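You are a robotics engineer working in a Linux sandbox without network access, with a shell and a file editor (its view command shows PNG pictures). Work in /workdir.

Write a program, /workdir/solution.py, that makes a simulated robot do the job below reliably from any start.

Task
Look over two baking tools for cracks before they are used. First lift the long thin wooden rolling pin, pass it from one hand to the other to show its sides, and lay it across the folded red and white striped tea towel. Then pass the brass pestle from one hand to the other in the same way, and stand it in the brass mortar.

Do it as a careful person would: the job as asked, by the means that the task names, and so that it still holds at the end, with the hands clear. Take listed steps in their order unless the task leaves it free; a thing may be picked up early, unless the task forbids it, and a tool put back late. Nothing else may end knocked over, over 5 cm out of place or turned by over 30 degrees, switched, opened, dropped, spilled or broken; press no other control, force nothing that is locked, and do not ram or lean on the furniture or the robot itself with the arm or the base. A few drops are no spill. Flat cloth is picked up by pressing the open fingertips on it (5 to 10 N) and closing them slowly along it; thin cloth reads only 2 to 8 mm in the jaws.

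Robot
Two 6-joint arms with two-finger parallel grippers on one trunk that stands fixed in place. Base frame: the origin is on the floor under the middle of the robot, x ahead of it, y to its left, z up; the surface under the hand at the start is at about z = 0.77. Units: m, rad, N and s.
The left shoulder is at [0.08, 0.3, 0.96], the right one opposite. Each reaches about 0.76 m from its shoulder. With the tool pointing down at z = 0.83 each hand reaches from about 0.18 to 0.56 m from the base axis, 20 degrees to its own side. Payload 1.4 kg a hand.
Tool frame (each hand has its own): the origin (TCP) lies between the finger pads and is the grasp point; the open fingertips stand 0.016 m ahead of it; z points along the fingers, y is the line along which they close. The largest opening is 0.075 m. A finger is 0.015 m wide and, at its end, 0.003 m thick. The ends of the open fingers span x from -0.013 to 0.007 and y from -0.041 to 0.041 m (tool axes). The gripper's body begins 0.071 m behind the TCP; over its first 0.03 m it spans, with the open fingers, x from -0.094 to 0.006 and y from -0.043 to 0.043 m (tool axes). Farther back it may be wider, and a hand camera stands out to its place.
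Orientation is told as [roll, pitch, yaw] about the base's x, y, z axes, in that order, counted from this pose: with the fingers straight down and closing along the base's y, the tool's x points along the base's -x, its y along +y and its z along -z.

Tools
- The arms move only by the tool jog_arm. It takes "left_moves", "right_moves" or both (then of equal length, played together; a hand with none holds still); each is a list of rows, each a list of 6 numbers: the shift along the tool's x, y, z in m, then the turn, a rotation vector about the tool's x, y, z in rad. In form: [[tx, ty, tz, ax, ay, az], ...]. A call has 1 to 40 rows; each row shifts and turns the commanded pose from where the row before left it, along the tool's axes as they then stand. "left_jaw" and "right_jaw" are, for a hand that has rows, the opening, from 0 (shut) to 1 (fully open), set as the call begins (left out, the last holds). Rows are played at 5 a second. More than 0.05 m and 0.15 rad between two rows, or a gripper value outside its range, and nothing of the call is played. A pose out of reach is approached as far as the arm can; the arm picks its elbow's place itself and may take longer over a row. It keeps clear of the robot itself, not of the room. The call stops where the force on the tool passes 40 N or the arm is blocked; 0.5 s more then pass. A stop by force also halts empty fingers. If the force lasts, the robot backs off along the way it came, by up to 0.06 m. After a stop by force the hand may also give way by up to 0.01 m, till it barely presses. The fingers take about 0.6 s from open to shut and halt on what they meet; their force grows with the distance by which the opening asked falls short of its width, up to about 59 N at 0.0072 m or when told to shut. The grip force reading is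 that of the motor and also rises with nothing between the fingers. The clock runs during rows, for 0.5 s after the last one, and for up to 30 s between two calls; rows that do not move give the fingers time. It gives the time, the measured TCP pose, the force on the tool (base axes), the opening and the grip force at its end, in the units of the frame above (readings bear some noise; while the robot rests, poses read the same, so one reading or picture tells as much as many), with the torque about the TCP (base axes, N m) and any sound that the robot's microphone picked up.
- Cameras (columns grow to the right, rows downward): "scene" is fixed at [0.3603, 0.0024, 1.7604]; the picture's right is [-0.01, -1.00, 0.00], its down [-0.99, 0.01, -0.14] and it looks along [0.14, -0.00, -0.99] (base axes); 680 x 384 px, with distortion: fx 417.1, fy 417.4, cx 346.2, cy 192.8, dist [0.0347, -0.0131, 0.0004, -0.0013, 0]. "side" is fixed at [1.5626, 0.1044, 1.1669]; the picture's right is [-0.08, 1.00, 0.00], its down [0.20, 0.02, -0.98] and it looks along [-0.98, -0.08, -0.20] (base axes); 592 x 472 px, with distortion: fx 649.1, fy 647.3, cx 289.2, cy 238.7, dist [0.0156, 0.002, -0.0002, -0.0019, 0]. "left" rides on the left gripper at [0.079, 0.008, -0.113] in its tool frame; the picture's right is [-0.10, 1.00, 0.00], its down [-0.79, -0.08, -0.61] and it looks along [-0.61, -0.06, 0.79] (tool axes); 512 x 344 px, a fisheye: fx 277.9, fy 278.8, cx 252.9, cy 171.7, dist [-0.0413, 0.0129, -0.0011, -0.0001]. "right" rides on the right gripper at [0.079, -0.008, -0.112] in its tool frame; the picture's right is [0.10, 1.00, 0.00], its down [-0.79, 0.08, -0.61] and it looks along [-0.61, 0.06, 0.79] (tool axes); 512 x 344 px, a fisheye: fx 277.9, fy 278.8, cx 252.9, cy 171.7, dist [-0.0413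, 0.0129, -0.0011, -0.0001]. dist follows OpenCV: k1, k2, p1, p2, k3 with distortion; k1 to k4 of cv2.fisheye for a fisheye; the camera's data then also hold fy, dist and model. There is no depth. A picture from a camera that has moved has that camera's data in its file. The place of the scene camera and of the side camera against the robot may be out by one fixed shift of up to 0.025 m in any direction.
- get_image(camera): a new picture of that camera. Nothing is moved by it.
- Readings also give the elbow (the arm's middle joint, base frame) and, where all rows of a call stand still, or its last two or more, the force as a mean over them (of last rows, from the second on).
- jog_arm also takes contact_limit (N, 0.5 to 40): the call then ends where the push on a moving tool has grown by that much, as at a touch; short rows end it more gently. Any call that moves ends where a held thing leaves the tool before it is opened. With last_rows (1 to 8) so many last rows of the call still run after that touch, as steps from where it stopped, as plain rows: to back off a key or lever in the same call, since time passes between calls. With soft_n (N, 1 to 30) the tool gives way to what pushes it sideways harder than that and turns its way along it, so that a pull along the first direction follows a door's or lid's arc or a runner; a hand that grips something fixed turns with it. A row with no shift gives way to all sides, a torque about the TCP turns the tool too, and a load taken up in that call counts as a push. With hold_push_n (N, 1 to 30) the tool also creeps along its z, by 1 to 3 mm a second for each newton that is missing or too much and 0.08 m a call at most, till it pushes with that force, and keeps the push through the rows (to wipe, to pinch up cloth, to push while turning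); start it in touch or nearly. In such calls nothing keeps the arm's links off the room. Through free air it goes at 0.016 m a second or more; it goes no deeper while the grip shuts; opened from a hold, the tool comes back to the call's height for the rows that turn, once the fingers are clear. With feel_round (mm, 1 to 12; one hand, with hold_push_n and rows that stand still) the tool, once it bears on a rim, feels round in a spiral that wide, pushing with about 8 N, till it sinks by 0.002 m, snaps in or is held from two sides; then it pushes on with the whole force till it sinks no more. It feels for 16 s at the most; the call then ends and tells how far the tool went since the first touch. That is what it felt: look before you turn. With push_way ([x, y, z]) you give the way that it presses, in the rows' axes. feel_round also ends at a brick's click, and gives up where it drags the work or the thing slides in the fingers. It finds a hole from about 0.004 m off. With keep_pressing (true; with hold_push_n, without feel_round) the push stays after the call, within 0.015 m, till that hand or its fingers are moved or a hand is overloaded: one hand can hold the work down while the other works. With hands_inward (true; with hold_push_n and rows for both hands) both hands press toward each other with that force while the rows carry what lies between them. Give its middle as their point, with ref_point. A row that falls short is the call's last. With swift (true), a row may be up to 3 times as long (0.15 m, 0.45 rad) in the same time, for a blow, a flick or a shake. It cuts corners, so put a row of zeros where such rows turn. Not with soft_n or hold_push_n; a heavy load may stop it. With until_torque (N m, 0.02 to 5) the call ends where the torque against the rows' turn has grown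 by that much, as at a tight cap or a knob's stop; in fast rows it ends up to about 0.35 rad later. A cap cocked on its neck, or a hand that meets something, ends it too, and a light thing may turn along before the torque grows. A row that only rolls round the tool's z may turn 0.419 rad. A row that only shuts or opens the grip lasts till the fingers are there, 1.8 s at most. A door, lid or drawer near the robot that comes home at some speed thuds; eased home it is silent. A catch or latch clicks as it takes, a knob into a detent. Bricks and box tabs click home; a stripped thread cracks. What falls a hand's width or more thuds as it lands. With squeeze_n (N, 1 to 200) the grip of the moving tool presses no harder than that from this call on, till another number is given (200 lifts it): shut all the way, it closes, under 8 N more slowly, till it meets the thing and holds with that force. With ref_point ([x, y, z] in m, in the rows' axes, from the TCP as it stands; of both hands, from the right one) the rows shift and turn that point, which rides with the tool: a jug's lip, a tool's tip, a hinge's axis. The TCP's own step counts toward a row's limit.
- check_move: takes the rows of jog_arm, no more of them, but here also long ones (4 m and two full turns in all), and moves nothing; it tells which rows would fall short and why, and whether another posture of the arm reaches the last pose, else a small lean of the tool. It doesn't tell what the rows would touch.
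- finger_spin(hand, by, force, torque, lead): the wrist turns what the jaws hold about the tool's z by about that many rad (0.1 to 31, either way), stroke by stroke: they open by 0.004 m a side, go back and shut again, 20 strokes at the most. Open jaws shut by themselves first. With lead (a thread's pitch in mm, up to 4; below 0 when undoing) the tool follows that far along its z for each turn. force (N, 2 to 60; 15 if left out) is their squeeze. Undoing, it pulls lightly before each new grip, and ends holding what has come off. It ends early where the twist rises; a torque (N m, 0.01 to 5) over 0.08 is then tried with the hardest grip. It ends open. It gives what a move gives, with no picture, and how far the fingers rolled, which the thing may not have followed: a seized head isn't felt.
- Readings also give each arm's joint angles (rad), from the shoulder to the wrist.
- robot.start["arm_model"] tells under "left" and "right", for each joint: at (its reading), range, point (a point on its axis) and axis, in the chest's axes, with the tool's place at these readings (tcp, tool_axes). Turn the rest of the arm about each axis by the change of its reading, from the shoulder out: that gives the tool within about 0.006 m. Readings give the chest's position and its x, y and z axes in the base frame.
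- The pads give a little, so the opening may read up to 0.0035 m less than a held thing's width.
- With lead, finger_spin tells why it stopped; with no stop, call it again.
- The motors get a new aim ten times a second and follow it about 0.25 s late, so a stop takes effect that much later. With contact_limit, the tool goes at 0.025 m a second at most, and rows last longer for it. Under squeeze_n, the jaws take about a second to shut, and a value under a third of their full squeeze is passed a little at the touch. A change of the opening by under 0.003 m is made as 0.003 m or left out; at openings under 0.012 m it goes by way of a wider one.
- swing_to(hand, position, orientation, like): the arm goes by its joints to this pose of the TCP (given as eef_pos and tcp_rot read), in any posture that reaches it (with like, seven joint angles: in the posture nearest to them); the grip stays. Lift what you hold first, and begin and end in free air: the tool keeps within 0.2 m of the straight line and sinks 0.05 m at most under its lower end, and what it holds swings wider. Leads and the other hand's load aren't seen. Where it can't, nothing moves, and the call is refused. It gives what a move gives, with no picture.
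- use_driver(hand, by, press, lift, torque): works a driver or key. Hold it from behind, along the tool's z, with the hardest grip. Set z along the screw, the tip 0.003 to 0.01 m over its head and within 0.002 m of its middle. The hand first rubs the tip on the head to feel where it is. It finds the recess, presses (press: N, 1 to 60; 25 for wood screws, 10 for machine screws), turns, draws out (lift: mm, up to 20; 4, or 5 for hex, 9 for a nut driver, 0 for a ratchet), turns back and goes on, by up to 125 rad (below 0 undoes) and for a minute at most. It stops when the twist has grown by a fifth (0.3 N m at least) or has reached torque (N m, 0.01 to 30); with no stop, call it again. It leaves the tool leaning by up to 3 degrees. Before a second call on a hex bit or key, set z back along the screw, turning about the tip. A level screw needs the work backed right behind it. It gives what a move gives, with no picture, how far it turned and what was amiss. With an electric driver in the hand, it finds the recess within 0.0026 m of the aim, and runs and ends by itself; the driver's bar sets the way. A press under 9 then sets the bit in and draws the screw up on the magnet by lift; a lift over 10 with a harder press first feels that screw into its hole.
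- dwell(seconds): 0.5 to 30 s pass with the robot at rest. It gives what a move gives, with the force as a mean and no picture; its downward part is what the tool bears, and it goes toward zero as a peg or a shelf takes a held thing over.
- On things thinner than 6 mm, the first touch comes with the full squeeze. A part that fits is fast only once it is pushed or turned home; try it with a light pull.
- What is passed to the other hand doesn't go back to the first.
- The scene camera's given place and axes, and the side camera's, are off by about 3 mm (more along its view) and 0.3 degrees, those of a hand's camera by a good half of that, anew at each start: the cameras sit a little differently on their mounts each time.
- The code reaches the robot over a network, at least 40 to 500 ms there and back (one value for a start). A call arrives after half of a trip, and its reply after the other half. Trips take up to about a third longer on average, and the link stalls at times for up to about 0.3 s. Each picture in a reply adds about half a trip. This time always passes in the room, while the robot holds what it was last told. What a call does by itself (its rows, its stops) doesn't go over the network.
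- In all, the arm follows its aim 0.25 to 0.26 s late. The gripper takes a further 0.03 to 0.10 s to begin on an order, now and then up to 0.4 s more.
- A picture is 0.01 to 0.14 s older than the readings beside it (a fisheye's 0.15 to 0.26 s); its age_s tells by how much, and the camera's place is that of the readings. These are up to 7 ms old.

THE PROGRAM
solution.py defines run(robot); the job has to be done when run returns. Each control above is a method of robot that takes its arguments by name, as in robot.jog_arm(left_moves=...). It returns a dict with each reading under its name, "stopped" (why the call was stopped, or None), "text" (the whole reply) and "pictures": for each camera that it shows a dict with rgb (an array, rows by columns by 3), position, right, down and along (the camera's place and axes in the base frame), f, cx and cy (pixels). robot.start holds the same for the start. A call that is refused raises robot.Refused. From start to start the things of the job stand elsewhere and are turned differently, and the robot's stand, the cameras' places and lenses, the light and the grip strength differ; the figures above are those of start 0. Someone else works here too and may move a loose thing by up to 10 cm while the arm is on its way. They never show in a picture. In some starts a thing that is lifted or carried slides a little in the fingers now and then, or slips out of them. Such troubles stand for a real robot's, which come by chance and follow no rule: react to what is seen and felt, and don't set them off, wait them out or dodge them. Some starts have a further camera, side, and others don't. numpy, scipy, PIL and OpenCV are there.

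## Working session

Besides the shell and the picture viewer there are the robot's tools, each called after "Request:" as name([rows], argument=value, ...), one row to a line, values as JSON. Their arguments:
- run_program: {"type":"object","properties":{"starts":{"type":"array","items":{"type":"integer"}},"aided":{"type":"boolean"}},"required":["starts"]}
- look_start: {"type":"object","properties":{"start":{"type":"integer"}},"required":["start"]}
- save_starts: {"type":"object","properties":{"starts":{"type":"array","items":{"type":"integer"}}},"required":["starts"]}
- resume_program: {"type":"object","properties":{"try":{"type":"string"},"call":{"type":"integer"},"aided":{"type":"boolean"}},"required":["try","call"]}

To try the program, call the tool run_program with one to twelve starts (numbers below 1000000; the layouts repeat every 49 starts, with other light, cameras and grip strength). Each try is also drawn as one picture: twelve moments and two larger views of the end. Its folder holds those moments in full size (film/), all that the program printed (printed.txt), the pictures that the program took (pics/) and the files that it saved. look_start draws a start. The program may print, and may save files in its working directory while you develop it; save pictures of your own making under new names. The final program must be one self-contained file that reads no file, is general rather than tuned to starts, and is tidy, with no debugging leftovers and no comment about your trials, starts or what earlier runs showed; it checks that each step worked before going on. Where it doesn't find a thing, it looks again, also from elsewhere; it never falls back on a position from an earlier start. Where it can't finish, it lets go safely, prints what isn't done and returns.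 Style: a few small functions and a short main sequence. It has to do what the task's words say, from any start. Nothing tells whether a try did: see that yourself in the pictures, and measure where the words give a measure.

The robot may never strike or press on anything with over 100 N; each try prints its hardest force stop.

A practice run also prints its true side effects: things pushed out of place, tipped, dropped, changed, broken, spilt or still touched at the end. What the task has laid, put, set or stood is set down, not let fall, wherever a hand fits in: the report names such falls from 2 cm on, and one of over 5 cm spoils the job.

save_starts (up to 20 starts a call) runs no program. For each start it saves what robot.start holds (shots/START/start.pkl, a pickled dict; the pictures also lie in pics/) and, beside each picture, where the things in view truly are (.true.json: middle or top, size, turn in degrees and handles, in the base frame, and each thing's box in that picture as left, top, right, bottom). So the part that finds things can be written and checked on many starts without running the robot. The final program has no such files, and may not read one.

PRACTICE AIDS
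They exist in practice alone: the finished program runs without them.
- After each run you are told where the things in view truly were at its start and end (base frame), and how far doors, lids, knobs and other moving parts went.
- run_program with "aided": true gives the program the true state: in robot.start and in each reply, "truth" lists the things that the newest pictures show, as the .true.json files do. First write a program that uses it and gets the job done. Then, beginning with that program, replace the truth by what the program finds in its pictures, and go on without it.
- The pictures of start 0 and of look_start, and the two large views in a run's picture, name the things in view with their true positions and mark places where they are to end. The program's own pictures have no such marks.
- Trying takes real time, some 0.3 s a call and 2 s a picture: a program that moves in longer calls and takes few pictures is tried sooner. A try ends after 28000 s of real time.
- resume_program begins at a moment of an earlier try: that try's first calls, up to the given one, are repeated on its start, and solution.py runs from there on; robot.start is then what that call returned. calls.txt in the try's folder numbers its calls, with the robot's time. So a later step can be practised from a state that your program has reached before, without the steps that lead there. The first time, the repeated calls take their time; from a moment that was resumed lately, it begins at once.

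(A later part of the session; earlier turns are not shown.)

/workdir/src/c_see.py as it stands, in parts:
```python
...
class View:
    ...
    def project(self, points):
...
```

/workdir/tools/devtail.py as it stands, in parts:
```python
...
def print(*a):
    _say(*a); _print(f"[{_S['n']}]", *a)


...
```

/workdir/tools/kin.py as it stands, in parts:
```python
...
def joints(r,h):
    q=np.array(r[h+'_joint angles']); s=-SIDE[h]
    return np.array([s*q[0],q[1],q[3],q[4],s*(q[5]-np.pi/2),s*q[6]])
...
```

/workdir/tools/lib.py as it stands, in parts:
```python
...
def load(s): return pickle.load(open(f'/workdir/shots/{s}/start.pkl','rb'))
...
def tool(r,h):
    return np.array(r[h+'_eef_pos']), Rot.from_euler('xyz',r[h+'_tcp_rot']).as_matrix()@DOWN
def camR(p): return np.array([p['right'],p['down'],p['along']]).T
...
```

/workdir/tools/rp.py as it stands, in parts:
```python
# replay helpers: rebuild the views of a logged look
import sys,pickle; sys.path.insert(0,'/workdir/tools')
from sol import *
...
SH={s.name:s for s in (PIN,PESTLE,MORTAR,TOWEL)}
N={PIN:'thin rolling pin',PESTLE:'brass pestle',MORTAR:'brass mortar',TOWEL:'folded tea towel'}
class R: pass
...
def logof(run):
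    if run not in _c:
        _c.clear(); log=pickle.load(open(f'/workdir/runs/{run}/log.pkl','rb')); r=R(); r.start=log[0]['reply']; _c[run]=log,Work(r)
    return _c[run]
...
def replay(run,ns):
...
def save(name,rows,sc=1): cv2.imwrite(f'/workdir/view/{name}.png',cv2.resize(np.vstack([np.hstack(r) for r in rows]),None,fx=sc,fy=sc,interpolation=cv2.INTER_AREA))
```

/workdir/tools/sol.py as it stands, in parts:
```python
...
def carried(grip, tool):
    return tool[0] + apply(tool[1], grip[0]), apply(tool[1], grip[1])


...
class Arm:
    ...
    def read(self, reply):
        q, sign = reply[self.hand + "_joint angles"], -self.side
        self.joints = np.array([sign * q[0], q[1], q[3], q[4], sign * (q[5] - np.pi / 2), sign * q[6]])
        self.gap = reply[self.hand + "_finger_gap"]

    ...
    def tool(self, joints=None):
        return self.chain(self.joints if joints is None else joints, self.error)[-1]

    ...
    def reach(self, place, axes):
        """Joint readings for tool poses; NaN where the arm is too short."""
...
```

```bash
cd /workdir && cat tools/rp.py | head -60; cat > tools/tj.py <<'E'
import sys; sys.path.insert(0,'/workdir/tools')
from rp import *
np.set_printoptions(precision=3, suppress=True, linewidth=220)
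log,w=logof(sys.argv[1])
for e in log[1:]:
    if not int(sys.argv[2])<=e['n']<=int(sys.argv[3]) or e['kind']!='jog': continue
    r=e['reply']
    for i,(a,er) in enumerate(zip(w.arms,e['err'])):
        a.read(r); a.error=np.zeros(9)
        if a.hand+'_moves' in e['args'] or len(sys.argv)>4:
            qa=a.reach(*e['aim'][i])
            print(e['n'],f"t{r['time']:.1f}",a.hand[0],'q',a.joints,'aimq',qa,'pos',np.array(r[a.hand+'_eef_pos']),'aim',e['aim'][i][0], r['text'].split('time:')[0][:100].replace('\n',' '))
E
python tools/tj.py 012_start6 74 112 | cut -c1-300; python - <<'E'
import pickle
s=pickle.load(open('/workdir/runs/012_start6/log.pkl','rb'))[0]['reply']
print(s['arm_model']['right'])
E
```

```text
# replay helpers: rebuild the views of a logged look
import sys,pickle; sys.path.insert(0,'/workdir/tools')
from sol import *
np.set_printoptions(precision=1,suppress=True,linewidth=200)
SH={s.name:s for s in (PIN,PESTLE,MORTAR,TOWEL)}
N={PIN:'thin rolling pin',PESTLE:'brass pestle',MORTAR:'brass mortar',TOWEL:'folded tea towel'}
class R: pass
_c={}
def logof(run):
    if run not in _c:
        _c.clear(); log=pickle.load(open(f'/workdir/runs/{run}/log.pkl','rb')); r=R(); r.start=log[0]['reply']; _c[run]=log,Work(r)
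    return _c[run]
def looks(run):
    log,_=logof(run); out=[]; cur=[]
    for e in log[1:]:
        if e['kind']=='pic':
            cur.append(e['n'])
            if e['args']['camera']=='scene': out.append(cur); cur=[]
        else: cur=[]
    return out
def replay(run,ns):
    log,w=logof(run); views=[]; truth={}
    for n in ns:
        e=[x for x in log if x.get('n')==n][0]
        for a,q,g,er,ld in zip(w.arms,e['joints'],e['gap'],e['err'],e['load']):
            a.joints,a.gap,a.error,a.load=q,g,er,ld and (SH[ld[0]],ld[1]); a.fixes=a.fixes[:1]
        learn=Arm.learn; Arm.learn=lambda *a: None
        views.append(w.view(e['args']['camera'],e['reply'])); views[-1].rgb=e['reply']['pictures'][e['args']['camera']]['rgb']; Arm.learn=learn
        w.table.poses={SH[k]:v for k,v in e['poses'].items()}
        t=e['reply'].get('truth') or []
        for x in (t['things'] if isinstance(t,dict) else t): truth[x['name']]=x
    return w,views[::-1],truth
def top(v,z=TABLE): return np.dstack([v.from_above(v.rgb[...,k],z) for k in (2,1,0)])[::-1,::-1].astype(np.uint8)
def grey(m): return cv2.cvtColor(((m.clip(-1,1)+1)*127).astype(np.uint8)[::-1,::-1],cv2.COLOR_GRAY2BGR)
def save(name,rows,sc=1): cv2.imwrite(f'/workdir/view/{name}.png',cv2.resize(np.vstack([np.hstack(r) for r in rows]),None,fx=sc,fy=sc,interpolation=cv2.INTER_AREA))
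74 t161.5 r q [ 0.339  1.244  0.648 -0.274 -0.018  0.063] aimq [ 0.331  1.22   0.656 -0.363 -0.019  0.06 ] pos [ 0.774 -0.043  0.969] aim [ 0.779 -0.047  1.005] 
75 t165.4 l q [-0.248  0.831  0.653  0.913  0.382  0.489] aimq [-0.252  0.846  0.641  0.926  0.386  0.483] pos [0.617 0.115 1.02 ] aim [0.615 0.112 1.014] 
79 t175.0 r q [ 0.335  1.246  0.639 -0.36  -0.025  0.059] aimq [ 0.336  1.231  0.633 -0.431 -0.025  0.066] pos [ 0.779 -0.043  0.993] aim [ 0.78  -0.041  1.024] 
80 t176.6 l q [-0.248  0.841  0.642  0.942  0.382  0.49 ] aimq [-0.25   0.833  0.65   0.935  0.384  0.483] pos [0.613 0.116 1.014] aim [0.612 0.114 1.016] 
84 t181.5 r q [ 0.333  1.243  0.744 -0.499 -0.026  0.061] aimq [ 0.331  1.231  0.73  -0.588 -0.031  0.061] pos [ 0.777 -0.044  0.978] aim [ 0.778 -0.044  1.014] 
85 t184.7 r q [ 0.333  1.632  0.367 -0.464 -0.025  0.061] aimq [ 0.331  1.541  0.416 -0.593 -0.032  0.061] pos [ 0.788 -0.04   0.862] aim [ 0.793 -0.04   0.938] 
86 t186.8 r q [ 0.333  1.607  0.3   -0.463 -0.032  0.061] aimq [ 0.329  1.582  0.33  -0.598 -0.038  0.062] pos [ 0.793 -0.037  0.913] aim [ 0.794 -0.04   0.95 ] 
87 t190.6 l q [ 0.492 -0.171  2.021  1.063  0.361  0.974] aimq [ 0.499 -0.189  2.036  1.063  0.366  0.977] pos [0.299 0.4   0.969] aim [0.295 0.399 0.969] 
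88 t196.5 r q [ 0.332  1.114  1.127 -0.773 -0.032  0.059] aimq [ 0.332  1.096  0.995 -0.79  -0.03   0.059] pos [ 0.747 -0.055  0.952] aim [ 0.757 -0.051  1.033] 
89 t198.1 l q [ 0.487 -0.162  2.014  1.059  0.363  0.972] aimq [ 0.496 -0.182  2.024  1.056  0.369  0.973] pos [0.302 0.4   0.969] aim [0.3   0.4   0.971] 
90 t202.1 r q [ 0.328  0.806  1.527 -0.911 -0.033  0.061] aimq [ 0.331  0.779  1.505 -0.914 -0.032  0.059] pos [ 0.695 -0.075  1.01 ] aim [ 0.695 -0.073  1.038] 
94 t209.4 r q [ 0.333  1.087  0.993 -0.616 -0.028  0.063] aimq [ 0.333  1.061  0.984 -0.619 -0.028  0.064] pos [ 0.757 -0.051  0.998] aim [ 0.757 -0.051  1.022] 
95 t213.2 l q [-0.269  0.826  0.613  1.     0.391  0.531] aimq [-0.273  0.81   0.641  0.994  0.395  0.52 ] pos [0.601 0.107 1.026] aim [0.596 0.104 1.025] 
99 t218.5 r q [ 0.333  1.026  0.894 -0.232 -0.032  0.059] aimq [ 0.337  1.031  0.807 -0.201 -0.027  0.059] pos [ 0.747 -0.053  0.998] aim [ 0.752 -0.05   1.029] 
100 t220.2 l q [-0.269  0.84   0.62   1.019  0.389  0.522] aimq [-0.273  0.802  0.654  0.999  0.387  0.516] pos [0.597 0.108 1.014] aim [0.594 0.106 1.024] 
104 t225.0 r q [ 0.333  1.004  0.925 -0.276 -0.032  0.066] aimq [ 0.332  1.04   0.858 -0.248 -0.031  0.069] pos [ 0.746 -0.054  1.009] aim [ 0.752 -0.053  1.009] 
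105 t226.8 r q [ 0.333  1.056  0.787 -0.066 -0.028  0.072] aimq [ 0.331  1.091  0.704 -0.032 -0.03   0.07 ] pos [ 0.746 -0.055  0.99 ] aim [ 0.751 -0.054  0.997] 
106 t228.4 r q [ 0.332  1.045  0.833 -0.115 -0.028  0.072] aimq [ 0.33   1.084  0.776 -0.108 -0.034  0.065] pos [ 0.745 -0.056  0.987] aim [ 0.751 -0.055  0.985] 
107 t230.0 r q [ 0.332  1.065  0.84  -0.14  -0.037  0.068] aimq [ 0.33   1.094  0.801 -0.141 -0.037  0.061] pos [ 0.747 -0.054  0.975] aim [ 0.752 -0.054  0.973] 
108 t233.2 r q [ 0.333  1.232  0.815 -0.377 -0.028  0.072] aimq [ 0.332  1.228  0.823 -0.417 -0.03   0.067] pos [ 0.765 -0.048  0.922] aim [ 0.767 -0.048  0.93 ] 
109 t235.0 r q [ 0.332  1.22   0.848 -0.316 -0.032  0.068] aimq [ 0.331  1.191  0.856 -0.317 -0.033  0.063] pos [ 0.757 -0.051  0.9  ] aim [ 0.758 -0.052  0.918] 
110 t236.6 r q [ 0.332  1.218  0.866 -0.318 -0.032  0.066] aimq [ 0.331  1.204  0.866 -0.327 -0.033  0.062] pos [ 0.755 -0.052  0.894] aim [ 0.757 -0.052  0.906] 
111 t238.2 r q [ 0.332  1.241  0.841 -0.312 -0.032  0.066] aimq [ 0.331  1.231  0.86  -0.349 -0.032  0.063] pos [ 0.757 -0.052  0.888] aim [ 0.758 -0.052  0.894] 
112 t241.2 r q [ 0.333  1.288  0.808 -0.335 -0.03   0.066] aimq [ 0.332  1.283  0.845 -0.358 -0.032  0.066] pos [ 0.759 -0.05   0.874] aim [ 0.757 -0.051  0.866] 
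{'at': [0.00454, 0.46513, 0.0, 1.60727, 1.05575, 1.57743, -0.00489], 'range': [[-2.58309, 3.01942], [-1.53589, 2.05949], [0.0, 0.0], [0.03491, 3.05433], [-1.53589, 1.53589], [0.03491, 3.10669], [-2.05949, 2.05949]], 'point': [[0.06, -0.3, -0.0409], [0.08, -0.2999, 0.0], [0.08, -0.2999, 0.0], [0.1984, -0.2993, 0.236], [0.4421, -0.2982, 0.1708], [0.4826, -0.2981, 0.0973], [0.4436, -0.2985, 0.0615]], 'axis': [[0.0, 0.0, 1.0], [-0.0046, 1.0, 0.0], [0.0, 0.0, 0.0], [-0.0046, 1.0, 0.0], [-0.0046, 1.0, 0.0], [-0.9999, -0.0046, -0.0136], [0.0136, -0.0066, -0.9999]], 'slides': [False, False, False, False, False, False, False], 'tcp': [0.4013, -0.2998, -0.0701], 'tool_axes': [[-0.9999, -0.0094, -0.0135], [-0.0093, 0.9999, -0.0067], [0.0136, -0.0066, -0.9999]]}
```

View /workdir/runs/012_start6/film.png

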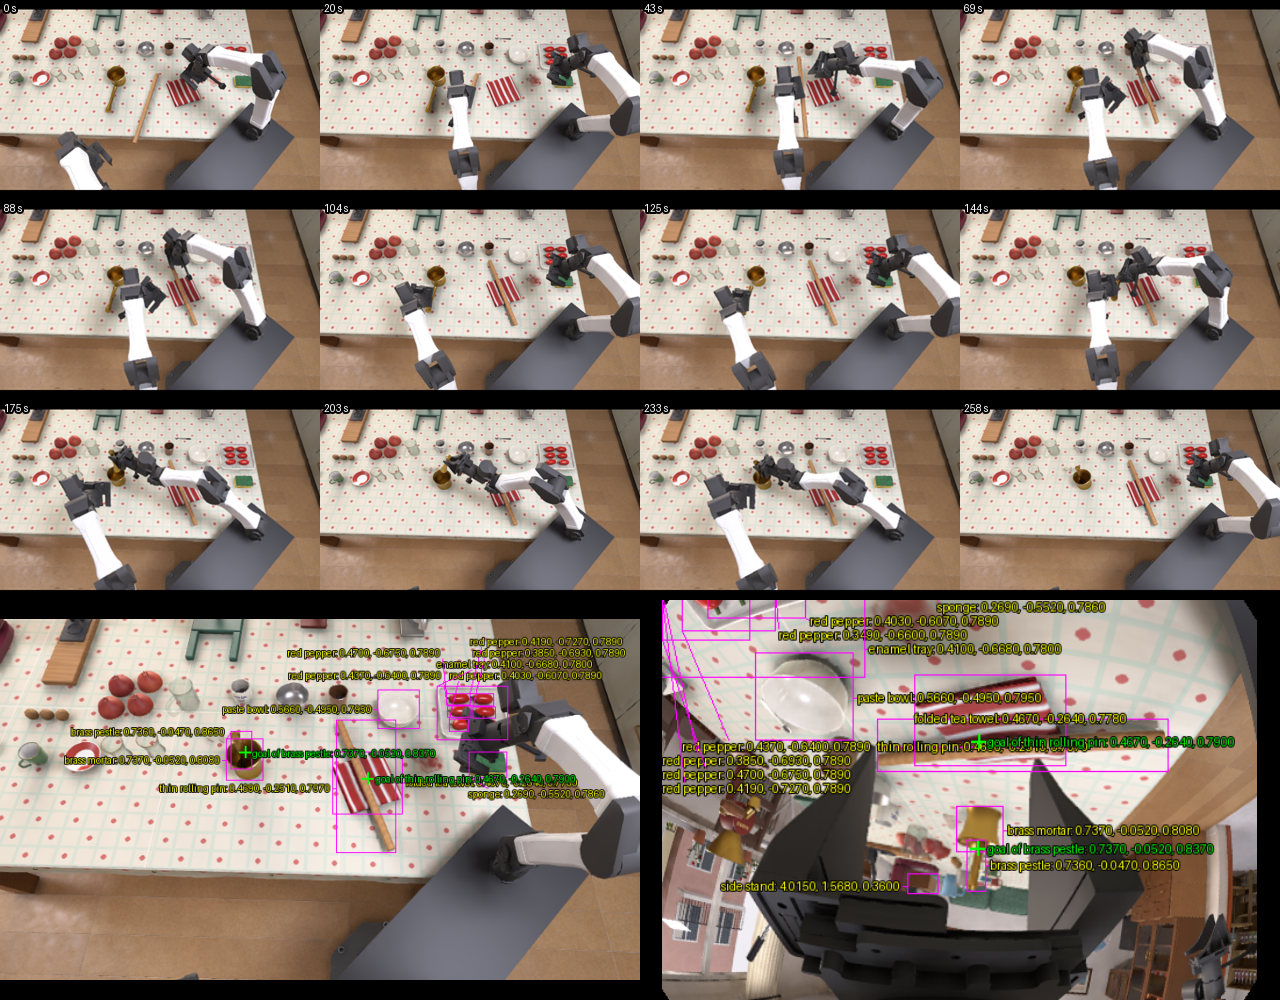

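```bash
cd /workdir && ls runs/012_start6/pics | sed -n '1,12p'; ls runs/012_start6/pics | wc -l; sed -n '82,92p' runs/012_start6/calls.txt | cut -c1-250; python - <<'E'
import pickle,numpy as np
log=pickle.load(open('/workdir/runs/012_start6/log.pkl','rb'))
np.set_printoptions(precision=4,suppress=True,linewidth=200)
for e in log[1:]:
    if e['n'] in (85,86,88):
        print(e['n'], np.array(e['args']['right_moves'])); print(e['reply']['text'][:1500]); print(e['reply'].keys())
E
```

```text
000_left.json
000_left.png
000_right.json
000_right.png
000_scene.json
000_scene.png
000_side.json
000_side.png
005_left.json
005_left.png
006_right.json
006_right.png
106
82 177.0 s get_image
83 177.3 s get_image
84 181.5 s jog_arm
85 184.7 s jog_arm
86 186.8 s jog_arm
87 190.6 s jog_arm
88 196.5 s jog_arm
89 198.1 s jog_arm
90 202.1 s jog_arm
91 202.2 s get_image
92 202.4 s get_image
85 [[-0.0068  0.0005  0.0013  0.0008 -0.0078 -0.0002]
 [-0.0078  0.0006  0.002   0.0011 -0.0124 -0.0003]
 [ 0.0138 -0.0009 -0.0006 -0.0005 -0.0003 -0.0001]
 [ 0.0138 -0.0009 -0.0006 -0.0005 -0.0003 -0.0001]
 [ 0.0138 -0.0009 -0.0007 -0.0005 -0.0002 -0.0001]
 [ 0.0136 -0.0009 -0.0008 -0.0004  0.0014 -0.    ]
 [ 0.0138 -0.0009 -0.001   0.0001  0.0082  0.0002]
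 [ 0.0095 -0.0006 -0.0005 -0.0003  0.0012  0.    ]
 [ 0.0059 -0.0004 -0.0003 -0.0002  0.0002 -0.    ]
 [ 0.0039 -0.0003 -0.0002 -0.0001 -0.0001 -0.    ]
 [ 0.0026 -0.0002 -0.0002 -0.0001 -0.0001 -0.    ]
 [ 0.0013 -0.0001 -0.0001 -0.     -0.     -0.    ]
 [ 0.      0.      0.      0.      0.      0.    ]]
time: 184.7
left_eef_pos: [0.6128, 0.1158, 1.0136]
left_tcp_rot: [0.085, -0.792, -0.918]
left_force: [4.8, -0.4, 0.7]
left_ft_torque: [-0.01, 0.02, -0.01]
left_finger_gap: 0.0747
left_gripper_force: 0.1
left_joint angles: [0.248, 0.841, 0.0, 0.642, 0.942, 1.189, -0.489]
left_elbow: [0.2701, 0.2469, 1.1361]
right_eef_pos: [0.7881, -0.0402, 0.8615]
right_tcp_rot: [2.117, -1.501, -1.758]
right_force: [9.6, 3.8, -8.7]
right_ft_torque: [-0.07, 0.18, 0.0]
right_finger_gap: 0.0189
right_gripper_force: 55.0
right_joint angles: [0.333, 1.632, 0.0, 0.367, -0.464, 1.546, 0.061]
right_elbow: [0.3279, -0.2069, 0.9441]
right joints allow a turn about the tool's z of: [0.349, -0.524]
chest position: [0.0001, 0.0001, 0.96]
chest axes: [[1.0, 0.0, -0.0001], [0.0, 1.0, 0.0], [0.0001, 0.0, 1.0]]
dict_keys(['stopped', 'text', 'time', 'left_eef_pos', 'left_tcp_rot', 'left_force', 'left_ft_torque', 'left_finger_gap', 'left_gripper_force', 'left_joint angles', 'left_elbow', 'right_eef_pos', 'right_tcp_rot', 'right_force', 'right_ft_torque', 'right_finger_gap', 'right_gripper_force', 'right_joint angles', 'right_elbow', "right joints allow a turn about the tool's z of", 'chest position', 'chest axes', 'truth'])
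86 [[-0.0034  0.0001  0.001  -0.0021 -0.0142 -0.0003]
 [-0.0041  0.0001  0.0012 -0.0026 -0.017  -0.0003]
 [-0.0027  0.0001  0.0009 -0.0017 -0.0114 -0.0002]
 [-0.0013  0.      0.0004 -0.0009 -0.0057 -0.0001]
 [ 0.      0.      0.      0.      0.      0.    ]]
time: 186.8
left_eef_pos: [0.6128, 0.1162, 1.0132]
left_tcp_rot: [0.085, -0.792, -0.918]
left_force: [-1.9, -0.1, -1.6]
left_ft_torque: [0.0, -0.03, 0.0]
left_finger_gap: 0.0747
left_gripper_force: 0.0
left_joint angles: [0.248, 0.84, 0.0, 0.646, 0.941, 1.187, -0.49]
left_elbow: [0.2701, 0.2469, 1.1361]
right_eef_pos: [0.793, -0.0372, 0.913]
right_tcp_rot: [2.725, -1.433, -2.355]
right_force: [1.1, 0.3, -1.5]
right_ft_torque: [0.05, -0.09, -0.01]
right_finger_gap: 0.0189
right_gripper_force: 55.4
right_joint angles: [0.333, 1.607, 0.0, 0.3, -0.463, 1.539, 0.061]
right_elbow: [0.328, -0.207, 0.95]
right joints allow a turn about the tool's z of: [0.175, -0.524]
chest position: [0.0001, 0.0001, 0.96]
chest axes: [[1.0, 0.0, -0.0001], [0.0, 1.0, 0.0], [0.0001, 0.0, 1.0]]
stops so far: 1
stopped in row 5 (right hand): the arm was blocked; the commanded pose is now the measured one
dict_keys(['stopped', 'text', 'time', 'left_eef_pos', 'left_tcp_rot', 'left_force', 'left_ft_torque', 'left_finger_gap', 'left_gripper_force', 'left_joint angles', 'left_elbow', 'right_eef_pos', 'right_tcp_rot', 'right_force', 'right_ft_torque', 'right_finger_gap', 'right_gripper_force', 'right_joint angles', 'right_elbow', "right joints allow a turn about the tool's z of", 'chest position', 'chest axes', 'stops so far', 'stopped in row 5 (right hand)', 'truth'])
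88 [[-0.0071  0.0003  0.0009 -0.0008 -0.0162 -0.0008]
 [-0.0141  0.0007  0.0021 -0.0015 -0.0324 -0.0015]
 [-0.014   0.0007  0.0026 -0.0015 -0.0324 -0.0015]
 [-0.0139  0.0006  0.003  -0.0015 -0.0324 -0.0015]
 [-0.0137  0.0006  0.0034 -0.0015 -0.032  -0.0015]
 [-0.0017  0.0001 -0.0006  0.      0.0001  0.    ]
 [-0.0017  0.0001 -0.0006  0.      0.0001  0.    ]
 [-0.0017  0.0001 -0.0006  0.      0.0001  0.    ]
 [-0.0017  0.0001 -0.0006  0.      0.0001  0.    ]
 [-0.0023  0.0001 -0.0008  0.      0.0001  0.    ]
 [-0.0033  0.0002 -0.0011  0.      0.0001  0.    ]
 [-0.0033  0.0002 -0.0011  0.      0.0001  0.    ]
 [-0.0043  0.0003 -0.0015  0.      0.0002  0.    ]
 [-0.0044  0.0003 -0.0016  0.      0.0002  0.    ]
 [-0.0052  0.0003 -0.0018  0.      0.0002  0.    ]
 [-0.0057  0.0004 -0.002   0.      0.0002  0.    ]
 [-0.0062  0.0004 -0.0022  0.      0.0002  0.    ]
 [-0.0068  0.0004 -0.0024  0.      0.0003  0.    ]
 [-0.006   0.0004 -0.0021  0.      0.0002  0.    ]
 [-0.0048  0.0003 -0.0017  0.      0.0002  0.    ]
 [-0.0033  0.0002 -0.0012  0.      0.0001  0.    ]
 [-0.0016  0.0001 -0.0006  0.      0.0001  0.    ]
 [ 0.      0.      0.      0.      0.      0.    ]]
time: 196.5
left_eef_pos: [0.2989, 0.3997, 0.9684]
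left_tcp_rot: [-0.007, -0.424, -0.524]
left_force: [-0.1, -1.1, -0.4]
left_ft_torque: [0.03, 0.0, -0.03]
left_finger_gap: 0.0747
left_gripper_force: 0.2
left_joint angles: [-0.49, -0.171, 0.0, 2.023, 1.063, 1.21, -0.974]
left_elbow: [0.0377, 0.2881, 1.2201]
right_eef_pos: [0.7472, -0.0551, 0.9523]
right_tcp_rot: [2.642, -1.454, -2.278]
right_force: [-9.1, -3.3, -1.0]
right_ft_torque: [0.02, -0.1, 0.02]
right_finger_gap: 0.0192
right_gripper_force: 55.1
right_joint angles: [0.332, 1.114, 0.0, 1.127, -0.773, 1.539, 0.059]
right_elbow: [0.3029, -0.2161, 1.0769]
right joints allow a turn about the tool's z of: [1.92, -2.094]
chest position: [0.0001, 0.0001, 0.96]
chest axes: [[1.0, 0.0, -0.0001], [0.0, 1.0, 0.0], [0.0001, 0.0, 1.0]]
stops so far: 2
stopped in row 23 (right hand): the arm was blocked; the commanded pose is now the measured one
dict_keys(['stopped', 'text', 'time', 'left_eef_pos', 'left_tcp_rot', 'left_force', 'left_ft_torque', 'left_finger_gap', 'left_gripper_force', 'left_joint angles', 'left_elbow', 'right_eef_pos', 'right_tcp_rot', 'right_force', 'right_ft_torque', 'right_finger_gap', 'right_gripper_force', 'right_joint angles', 'right_elbow', "right joints allow a turn about the tool's z of", 'chest position', 'chest axes', 'stops so far', 'stopped in row 23 (right hand)', 'truth'])
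```

```bash
cd /workdir && cat tools/lp.py; python tools/lp.py 012_start6 out 3 0.85 65 66 81 82 113 114
```

```text
# lp.py run out cols scale n1 n2 ... : montage of logged pictures
import sys,pickle,cv2,numpy as np
log=pickle.load(open(f'/workdir/runs/{sys.argv[1]}/log.pkl','rb')); cols=int(sys.argv[3]); sc=float(sys.argv[4]); ims=[]
for n in map(int,sys.argv[5:]):
    e=[x for x in log if x.get('n')==n][0]; c=e['args']['camera']; im=e['reply']['pictures'][c]['rgb'][...,::-1].copy()
    im=cv2.resize(im,None,fx=sc,fy=sc,interpolation=cv2.INTER_CUBIC); cv2.putText(im,f'{n} {c}',(4,16),0,0.6,(0,255,0),2); ims.append(im)
H=max(i.shape[0] for i in ims); W=max(i.shape[1] for i in ims); o=np.zeros((-(-len(ims)//cols)*H,cols*W,3),np.uint8)
for k,i in enumerate(ims): o[k//cols*H:k//cols*H+i.shape[0],k%cols*W:k%cols*W+i.shape[1]]=i
cv2.imwrite('/workdir/view/'+sys.argv[2]+'.png',o)
```

View /workdir/view/out.png

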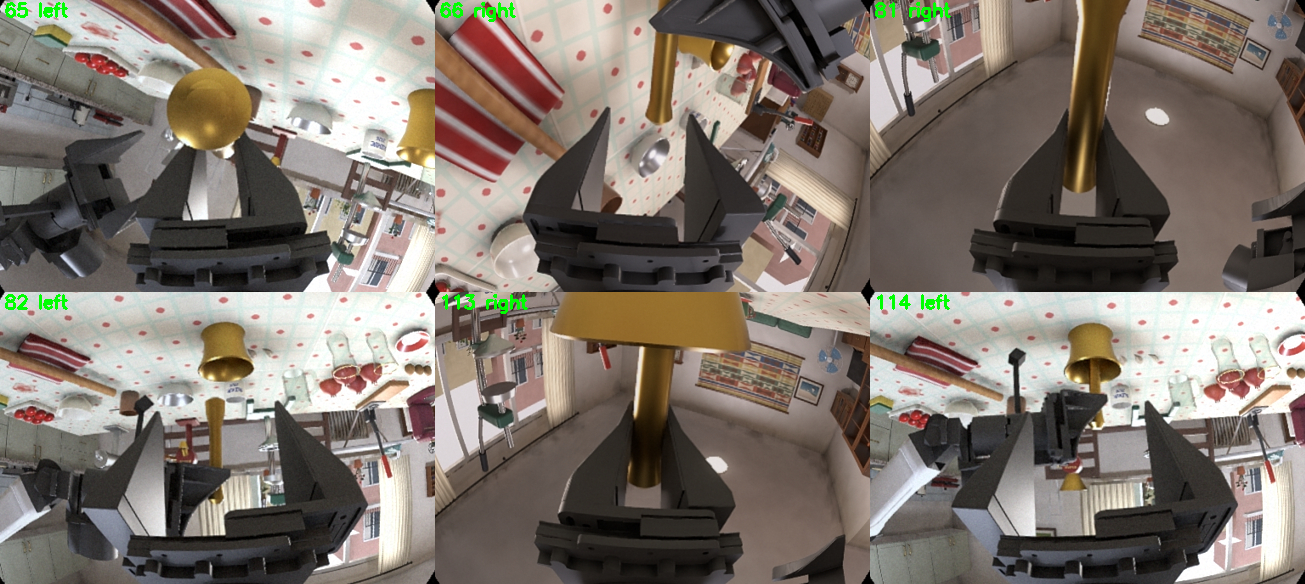

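```bash
cd /workdir && cat > /tmp/z.py <<'E'
import sys; sys.path.insert(0,'/workdir/tools')
from rp import *
rows=[]
for ns in ([81,82,83],[113,114,115]):
    w,views,truth=replay('012_start6',ns)
    a=w.arms[1]; p,R=a.tool()
    print('tool',p*1000,'err',a.error*1000,truth['brass pestle']['centre'],truth['brass mortar']['centre'])
    row=[]
    for v in views[:2]:
        im=v.rgb[...,::-1].copy(); c=v.project(p); k=6 if v.fisheye else 9; h=300//k
        x0,y0=int(c[0]-h),int(c[1]-h)
        im=cv2.resize(cv2.copyMakeBorder(im,100,100,100,100,0)[y0+100:y0+100+2*h,x0+100:x0+100+2*h],(600,600),interpolation=cv2.INTER_CUBIC)
        k=300/h
        for q,col in ((p,(0,255,0)),(p+R@[0,0.01,0.016],(0,0,255)),(p+R@[0,-0.01,0.016],(0,0,255)),(p+R@[0.079,0,-0.113],(255,0,0))):
            u=(v.project(q)-[x0,y0]+0.5)*k; cv2.circle(im,tuple(u.astype(int)),4,col,-1)
        row.append(im)
    rows.append(row)
save('out',rows,0.85)
E
python /tmp/z.py; grep "register" runs/012_start6/dev.txt | cut -c1-120 | tail -32
```

```text
tool [ 773.   -38.6 1026.2] err [  -3.4   -8.6    3.6 -108.2   22.6  -64.4  -10.7   12.1    2.6] [0.744, -0.046, 0.983] [0.776, -0.041, 0.808]
tool [760.1 -43.4 906.3] err [  -3.4   -8.6    3.6 -108.2   22.6  -64.4  -10.7   12.1    2.6] [0.735, -0.048, 0.865] [0.737, -0.052, 0.808]
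[  4   9.2] register none
[  5   9.2] register [0.4 1.1 0.7][ 0.2 -0.1  0. ]
[  8  19.4] register [-5.9  7.2 -3.5][0.8 0.3 0.6]
[ 16  33.3] register [-2.8 -1.9 -1.8][ 0.2  0.  -0.2]
[ 17  33.3] register [ 0.   0.1 -0. ][-0. -0. -0.]
[ 21  43.0] register [ 3.1  3.7 -0.3][ 0.4 -0.2  0.3]
[ 22  43.0] register [-4.4 -5.8 -0.6][-0.5 -0.1 -0.6]
[ 32  68.7] register [-4.7  4.8 -3.4][-0.2 -0.3  0.3]
[ 33  68.7] register [-0.1  0.2  0.2][-0.3 -0.3  0.3]
[ 39  80.4] register [-2.3 -0.6  1.6][-0.2 -0.1 -0.2]
[ 40  80.4] register [-0.4  1.  -0.2][ 0.  -0.1  0.2]
[ 46  96.3] register none
[ 47  96.3] register [ 4.2  1.5 -1.3][ 0.2 -0.1  0.1]
[ 50 103.4] register [-3.8 -0.8  1.5][-0. -0. -0.]
[ 60 125.3] register [-1.7 -4.3 -1.8][ 0.   0.2 -0.1]
[ 61 125.3] register [ 1.2  0.6 -0. ][0.1 0.  0. ]
[ 65 136.4] register [ 3.6  3.4 -2.3][ 0.5 -0.1  0.1]
[ 66 136.4] register [-1.8 -5.3 -0.6][-0.4 -0.1 -0.6]
[ 76 165.4] register none
[ 77 165.4] register [-4.2 -1.5  1.3][-0.3 -0.4  0.1]
[ 81 176.6] register none
[ 82 176.6] register [-1.9 -1.2 -0.6][-0.1 -0.1  0. ]
[ 91 202.1] register none
[ 92 202.1] register none
[ 96 213.2] register none
[ 97 213.2] register [-0.9  0.1  0.2][-0.  -0.2  0.1]
[101 220.2] register none
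[102 220.2] register [-1.2 -1.  -0.7][-0.1 -0.  -0. ]
[113 241.2] register none
[114 241.2] register [-1.  -0.8 -0.2][-0.1 -0.1 -0. ]
[120 256.6] register none
[121 256.6] register [2.3 1.5 0.1][ 0.3 -0.   0.3]
```

View /workdir/view/out.png

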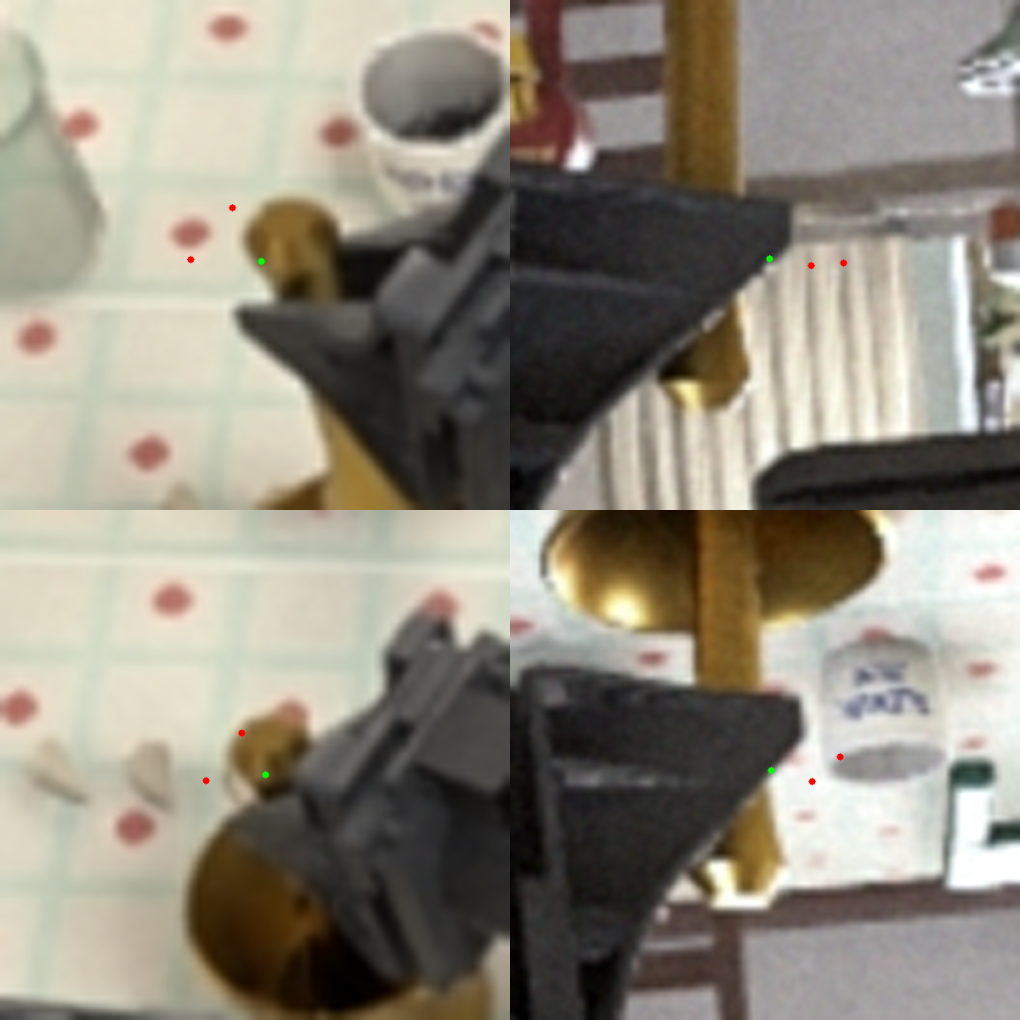

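```bash
cd /workdir && cat > tools/tsing.py <<'E'
import sys,glob,os; sys.path.insert(0,'/workdir/tools')
from rp import *
np.set_printoptions(precision=3, suppress=True, linewidth=220)
for run in sorted(os.listdir('runs')):
    if run[:3]<sys.argv[1] or not os.path.exists(f'runs/{run}/log.pkl'): continue
    log,w=logof(run); s=log[0]['reply']
    print(run,'start',s['left_eef_pos'],s['left_tcp_rot'],s['right_eef_pos'],s['right_tcp_rot'])
    for e in log[1:]:
        if e['kind']!='jog': continue
        r=e['reply']; t=r.get('truth') or []
        t={x['name']:x for x in (t['things'] if isinstance(t,dict) else t)}
        for i,(a,er) in enumerate(zip(w.arms,e['err'])):
            a.read(r); a.error=np.zeros(9)
            if a.hand+'_moves' in e['args']:
                qa=a.reach(*e['aim'][i]); a.error=er
                if not qa[2]>0.62 or a.joints[2]<0.6:
                    o=''
                    if e['load'][i]:
                        sh=SH[e['load'][i][0]]; o=f"dz{1000*(carried(e['load'][i][1],a.tool())[0][2]-t[N[sh]]['centre'][2]):.0f}" if N[sh] in t else ''
                    print('  ',e['n'],a.hand[0],'q',a.joints[1:4],'aim',qa[1:4],o,r['stopped'] or '')
E
python tools/tsing.py 010 | cut -c1-170
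```

```text
010_start1 start [0.3982, 0.3016, 0.8942] [0.009, -0.005, -0.004] [0.4001, -0.2998, 0.8891] [-0.007, -0.007, 0.01]
   55 l q [1.311 0.618 0.469] aim [1.336 0.575 0.492]  
   56 l q [1.321 0.588 0.476] aim [1.354 0.539 0.511]  
   57 l q [1.349 0.546 0.511] aim [1.361 0.537 0.521]  
   58 l q [1.367 0.506 0.538] aim [1.361 0.537 0.521]  
010_start21 start [0.3974, 0.3007, 0.8854] [-0.007, -0.002, 0.0] [0.398, -0.3002, 0.8844] [-0.007, -0.004, 0.009]
010_start34 start [0.3971, 0.3013, 0.8854] [0.0, -0.002, -0.002] [0.3938, -0.3023, 0.8846] [-0.005, 0.014, 0.0]
   10 l q [1.267 0.578 0.916] aim [1.273 0.589 0.901]  
   11 l q [1.255 0.607 0.892] aim [1.27  0.609 0.893]  
   12 l q [1.267 0.579 0.911] aim [1.279 0.602 0.909]  
010_start4 start [0.398, 0.301, 0.8853] [-0.005, -0.004, 0.0] [0.3967, -0.2999, 0.8844] [-0.005, 0.0, 0.009]
010_start6 start [0.4, 0.3011, 0.8942] [0.007, -0.012, -0.007] [0.4012, -0.2999, 0.8898] [-0.007, -0.014, 0.009]
   11 l q [1.236 0.632 0.803] aim [1.266 0.605 0.815]  
   12 l q [1.237 0.628 0.806] aim [1.263 0.614 0.82 ]  
   15 l q [1.019 0.644 1.03 ] aim [1.015 0.589 1.053] dz2 
010_start7 start [0.3976, 0.2999, 0.8864] [0.009, -0.003, -0.011] [0.394, -0.3006, 0.8847] [0.005, 0.012, 0.0]
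011_start21 start [0.3974, 0.3007, 0.8854] [-0.007, -0.002, 0.0] [0.398, -0.3002, 0.8844] [-0.007, -0.004, 0.009]
   65 r q [ 1.206  0.656 -0.36 ] aim [ 1.204  0.611 -0.417] dz7 
   72 r q [ 1.457  0.499 -0.485] aim [ 1.445  0.473 -0.549] dz4 
   73 r q [ 1.471  0.517 -0.489] aim [ 1.446  0.511 -0.564] dz4 
   74 r q [ 1.484  0.508 -0.49 ] aim [ 1.496  0.504 -0.502] dz1 
   78 r q [ 1.484  0.504 -0.489] aim [ 1.496  0.504 -0.502]  
011_start34 start [0.3971, 0.3013, 0.8854] [0.0, -0.002, -0.002] [0.3938, -0.3023, 0.8846] [-0.005, 0.014, 0.0]
   8 l q [1.087 0.574 1.295] aim [1.089 0.591 1.28 ]  
   12 l q [1.262 0.572 1.086] aim [1.257 0.61  1.059]  
   15 l q [1.241 0.625 1.056] aim [1.272 0.618 1.092]  
   16 l q [1.25  0.611 1.101] aim [1.272 0.618 1.092]  
   17 l q [1.031 0.627 1.323] aim [1.02  0.594 1.334] dz1 
   51 l q [1.36  0.565 0.401] aim [1.388 0.533 0.414]  
   52 l q [1.367 0.559 0.403] aim [1.409 0.509 0.424]  
   53 l q [1.391 0.508 0.431] aim [1.422 0.491 0.432]  
   54 l q [1.384 0.525 0.414] aim [1.409 0.528 0.409]  
   55 l q [1.381 0.545 0.386] aim [1.409 0.528 0.409]  
   114 l q [0.873 0.618 0.845] aim [0.892 0.594 0.845]  
   123 l q [0.869 0.607 0.859] aim [0.872 0.612 0.847]  
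   132 l q [0.871 0.604 0.853] aim [0.874 0.608 0.85 ]  
   141 l q [0.86  0.616 0.859] aim [0.871 0.61  0.849]  
   150 l q [0.86  0.611 0.859] aim [0.872 0.604 0.854]  
   159 l q [0.866 0.621 0.843] aim [0.88  0.605 0.843]  
   168 l q [0.852 0.641 0.836] aim [0.871 0.612 0.847]  
   177 l q [0.86  0.613 0.855] aim [0.869 0.611 0.85 ]  
   186 l q [0.89  0.576 0.862] aim [0.885 0.599 0.845]  
011_start4 start [0.398, 0.301, 0.8853] [-0.005, -0.004, 0.0] [0.3967, -0.2999, 0.8844] [-0.005, 0.0, 0.009]
011_start6 start [0.4, 0.3011, 0.8942] [0.007, -0.012, -0.007] [0.4012, -0.2999, 0.8898] [-0.007, -0.014, 0.009]
   12 l q [1.237 0.627 0.817] aim [1.256 0.614 0.823]  
   13 l q [1.248 0.609 0.826] aim [1.256 0.614 0.823]  
   14 l q [1.014 0.634 1.016] aim [1.012 0.597 1.044] dz110 stopped in row 12 (left hand): the held thing left the tool; the commanded pose is now the measured one
   29 l q [1.021 0.621 1.122] aim [0.997 0.605 1.131] dz0 
   40 l q [0.944 0.63  0.998] aim [0.936 0.599 1.023]  
   42 r q [1.098 0.581 1.321] aim [1.042 0.66  1.29 ] dz-10 
   67 l q [1.309 0.609 0.44 ] aim [1.329 0.584 0.454]  
   68 l q [1.321 0.588 0.454] aim [1.34  0.569 0.467]  
   69 l q [1.323 0.586 0.454] aim [1.34  0.569 0.467]  
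   83 r q [ 1.269  0.586 -0.295] aim [ 1.229  0.63  -0.403] dz5 
   90 r q [ 1.522  0.4   -0.278] aim [ 1.442  0.461 -0.396] dz-71 
   91 r q [ 1.433  0.517 -0.356] aim [ 1.403  0.528 -0.433] dz-8 
   92 r q [ 1.45   0.515 -0.368] aim [ 1.421  0.544 -0.425] dz-8 
   93 r q [ 1.457  0.527 -0.368] aim [ 1.432  0.544 -0.396] dz-8 
   94 r q [ 1.527  0.469 -0.384] aim [ 1.497  0.509 -0.389] dz-9 
   98 r q [ 1.536  0.452 -0.372] aim [ 1.497  0.509 -0.389]  
011_start7 start [0.3976, 0.2999, 0.8864] [0.009, -0.003, -0.011] [0.394, -0.3006, 0.8847] [0.005, 0.012, 0.0]
012_start15 start [0.3988, 0.2988, 0.8854] [0.002, -0.007, -0.009] [0.397, -0.3031, 0.8846] [-0.007, -0.002, -0.002]
   8 l q [1.059 0.597 1.316] aim [1.07  0.599 1.316]  
   11 l q [1.075 0.635 1.283] aim [1.071 0.614 1.294]  
   12 l q [1.073 0.588 1.311] aim [1.066 0.584 1.311]  
   13 l q [1.237 0.606 1.103] aim [1.242 0.613 1.097]  
   17 l q [1.021 0.613 1.349] aim [0.999 0.607 1.351] dz2 
   90 l q [1.319 0.6   0.41 ] aim [1.35  0.562 0.434]  
   91 l q [1.346 0.562 0.431] aim [1.374 0.529 0.455]  
   92 l q [1.358 0.538 0.44 ] aim [1.374 0.529 0.455]  
   141 r q [ 1.152  0.635 -0.082] aim [ 1.136  0.605 -0.14 ] dz-2 
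   143 r q [ 1.374  0.506 -0.173] aim [ 1.372  0.465 -0.237] dz-1 
   144 r q [ 1.381  0.524 -0.202] aim [ 1.386  0.473 -0.247] dz-3 
   145 r q [ 1.405  0.503 -0.192] aim [ 1.399  0.458 -0.23 ] dz-3 
   146 r q [ 1.407  0.499 -0.187] aim [ 1.394  0.453 -0.217] dz-4 
   147 r q [ 1.414  0.52  -0.218] aim [ 1.419  0.506 -0.206] dz-4 
   151 r q [ 1.414  0.52  -0.218] aim [ 1.419  0.506 -0.206]  
012_start19 start [0.3981, 0.3025, 0.8861] [0.008, -0.007, -0.001] [0.3971, -0.2997, 0.8846] [-0.007, 0.0, 0.009]
   28 l q [0.873 0.625 1.107] aim [0.863 0.611 1.114]  
012_start25 start [0.3973, 0.2984, 0.8855] [0.0, -0.002, -0.009] [0.3998, -0.3, 0.8846] [-0.007, -0.011, 0.009]
   27 l q [0.96  0.607 1.314] aim [0.948 0.612 1.309]  
   54 l q [1.065 0.595 0.997] aim [1.005 0.612 0.955] dz2 
   69 l q [0.904 0.625 1.25 ] aim [0.919 0.61  1.265]  
012_start27 start [0.3966, 0.3, 0.8857] [0.005, 0.002, -0.009] [0.3936, -0.3026, 0.8844] [-0.007, 0.014, 0.002]
   8 l q [1.101 0.55  1.316] aim [1.093 0.589 1.295]  
   57 l q [1.358 0.555 0.494] aim [1.378 0.543 0.492]  
   58 l q [1.377 0.534 0.494] aim [1.388 0.542 0.486]  
   59 l q [1.379 0.531 0.496] aim [1.388 0.542 0.486]  
012_start34 start [0.3971, 0.3013, 0.8854] [0.0, -0.002, -0.002] [0.3938, -0.3023, 0.8846] [-0.005, 0.014, 0.0]
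   8 l q [1.068 0.609 1.276] aim [1.085 0.601 1.274]  
   11 l q [1.075 0.62  1.251] aim [1.085 0.612 1.254]  
   12 l q [1.248 0.606 1.061] aim [1.256 0.609 1.057]  
   15 l q [1.058 0.567 1.323] aim [1.026 0.58  1.308] dz1 
   35 l q [1.075 0.599 1.196] aim [1.082 0.599 1.2  ]  
   38 l q [1.075 0.609 1.215] aim [1.077 0.606 1.221]  
   39 l q [1.225 0.639 1.007] aim [1.247 0.617 1.013]  
   40 l q [1.244 0.614 1.025] aim [1.261 0.606 1.025]  
   41 l q [1.248 0.609 1.026] aim [1.261 0.606 1.025]  
   42 l q [1.047 0.581 1.271] aim [1.016 0.595 1.254] dz4 
   79 l q [1.386 0.541 0.346] aim [1.406 0.519 0.365]  
   80 l q [1.407 0.497 0.38 ] aim [1.418 0.506 0.379]  
   81 l q [1.398 0.52  0.363] aim [1.408 0.538 0.359]  
   82 l q [1.391 0.534 0.353] aim [1.407 0.548 0.356]  
   83 l q [1.398 0.527 0.356] aim [1.407 0.548 0.356]  
012_start6 start [0.4, 0.3011, 0.8942] [0.007, -0.012, -0.007] [0.4012, -0.2999, 0.8898] [-0.007, -0.014, 0.009]
   15 l q [1.023 0.623 1.042] aim [1.01  0.6   1.043] dz2 
   28 l q [0.892 0.602 1.054] aim [0.878 0.603 1.055]  
   54 l q [1.328 0.562 0.436] aim [1.341 0.566 0.441]  
   55 l q [1.333 0.579 0.431] aim [1.345 0.579 0.441]  
   56 l q [1.319 0.607 0.424] aim [1.342 0.578 0.445]  
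   57 l q [1.339 0.569 0.44 ] aim [1.355 0.547 0.457]  
   58 l q [1.335 0.578 0.438] aim [1.355 0.547 0.457]  
   85 r q [ 1.632  0.367 -0.464] aim [ 1.541  0.416 -0.593] dz-116 
   86 r q [ 1.607  0.3   -0.463] aim [ 1.582  0.33  -0.598] dz-33 stopped in row 5 (right hand): the arm was blocked; the commanded pose is now the measured one
```

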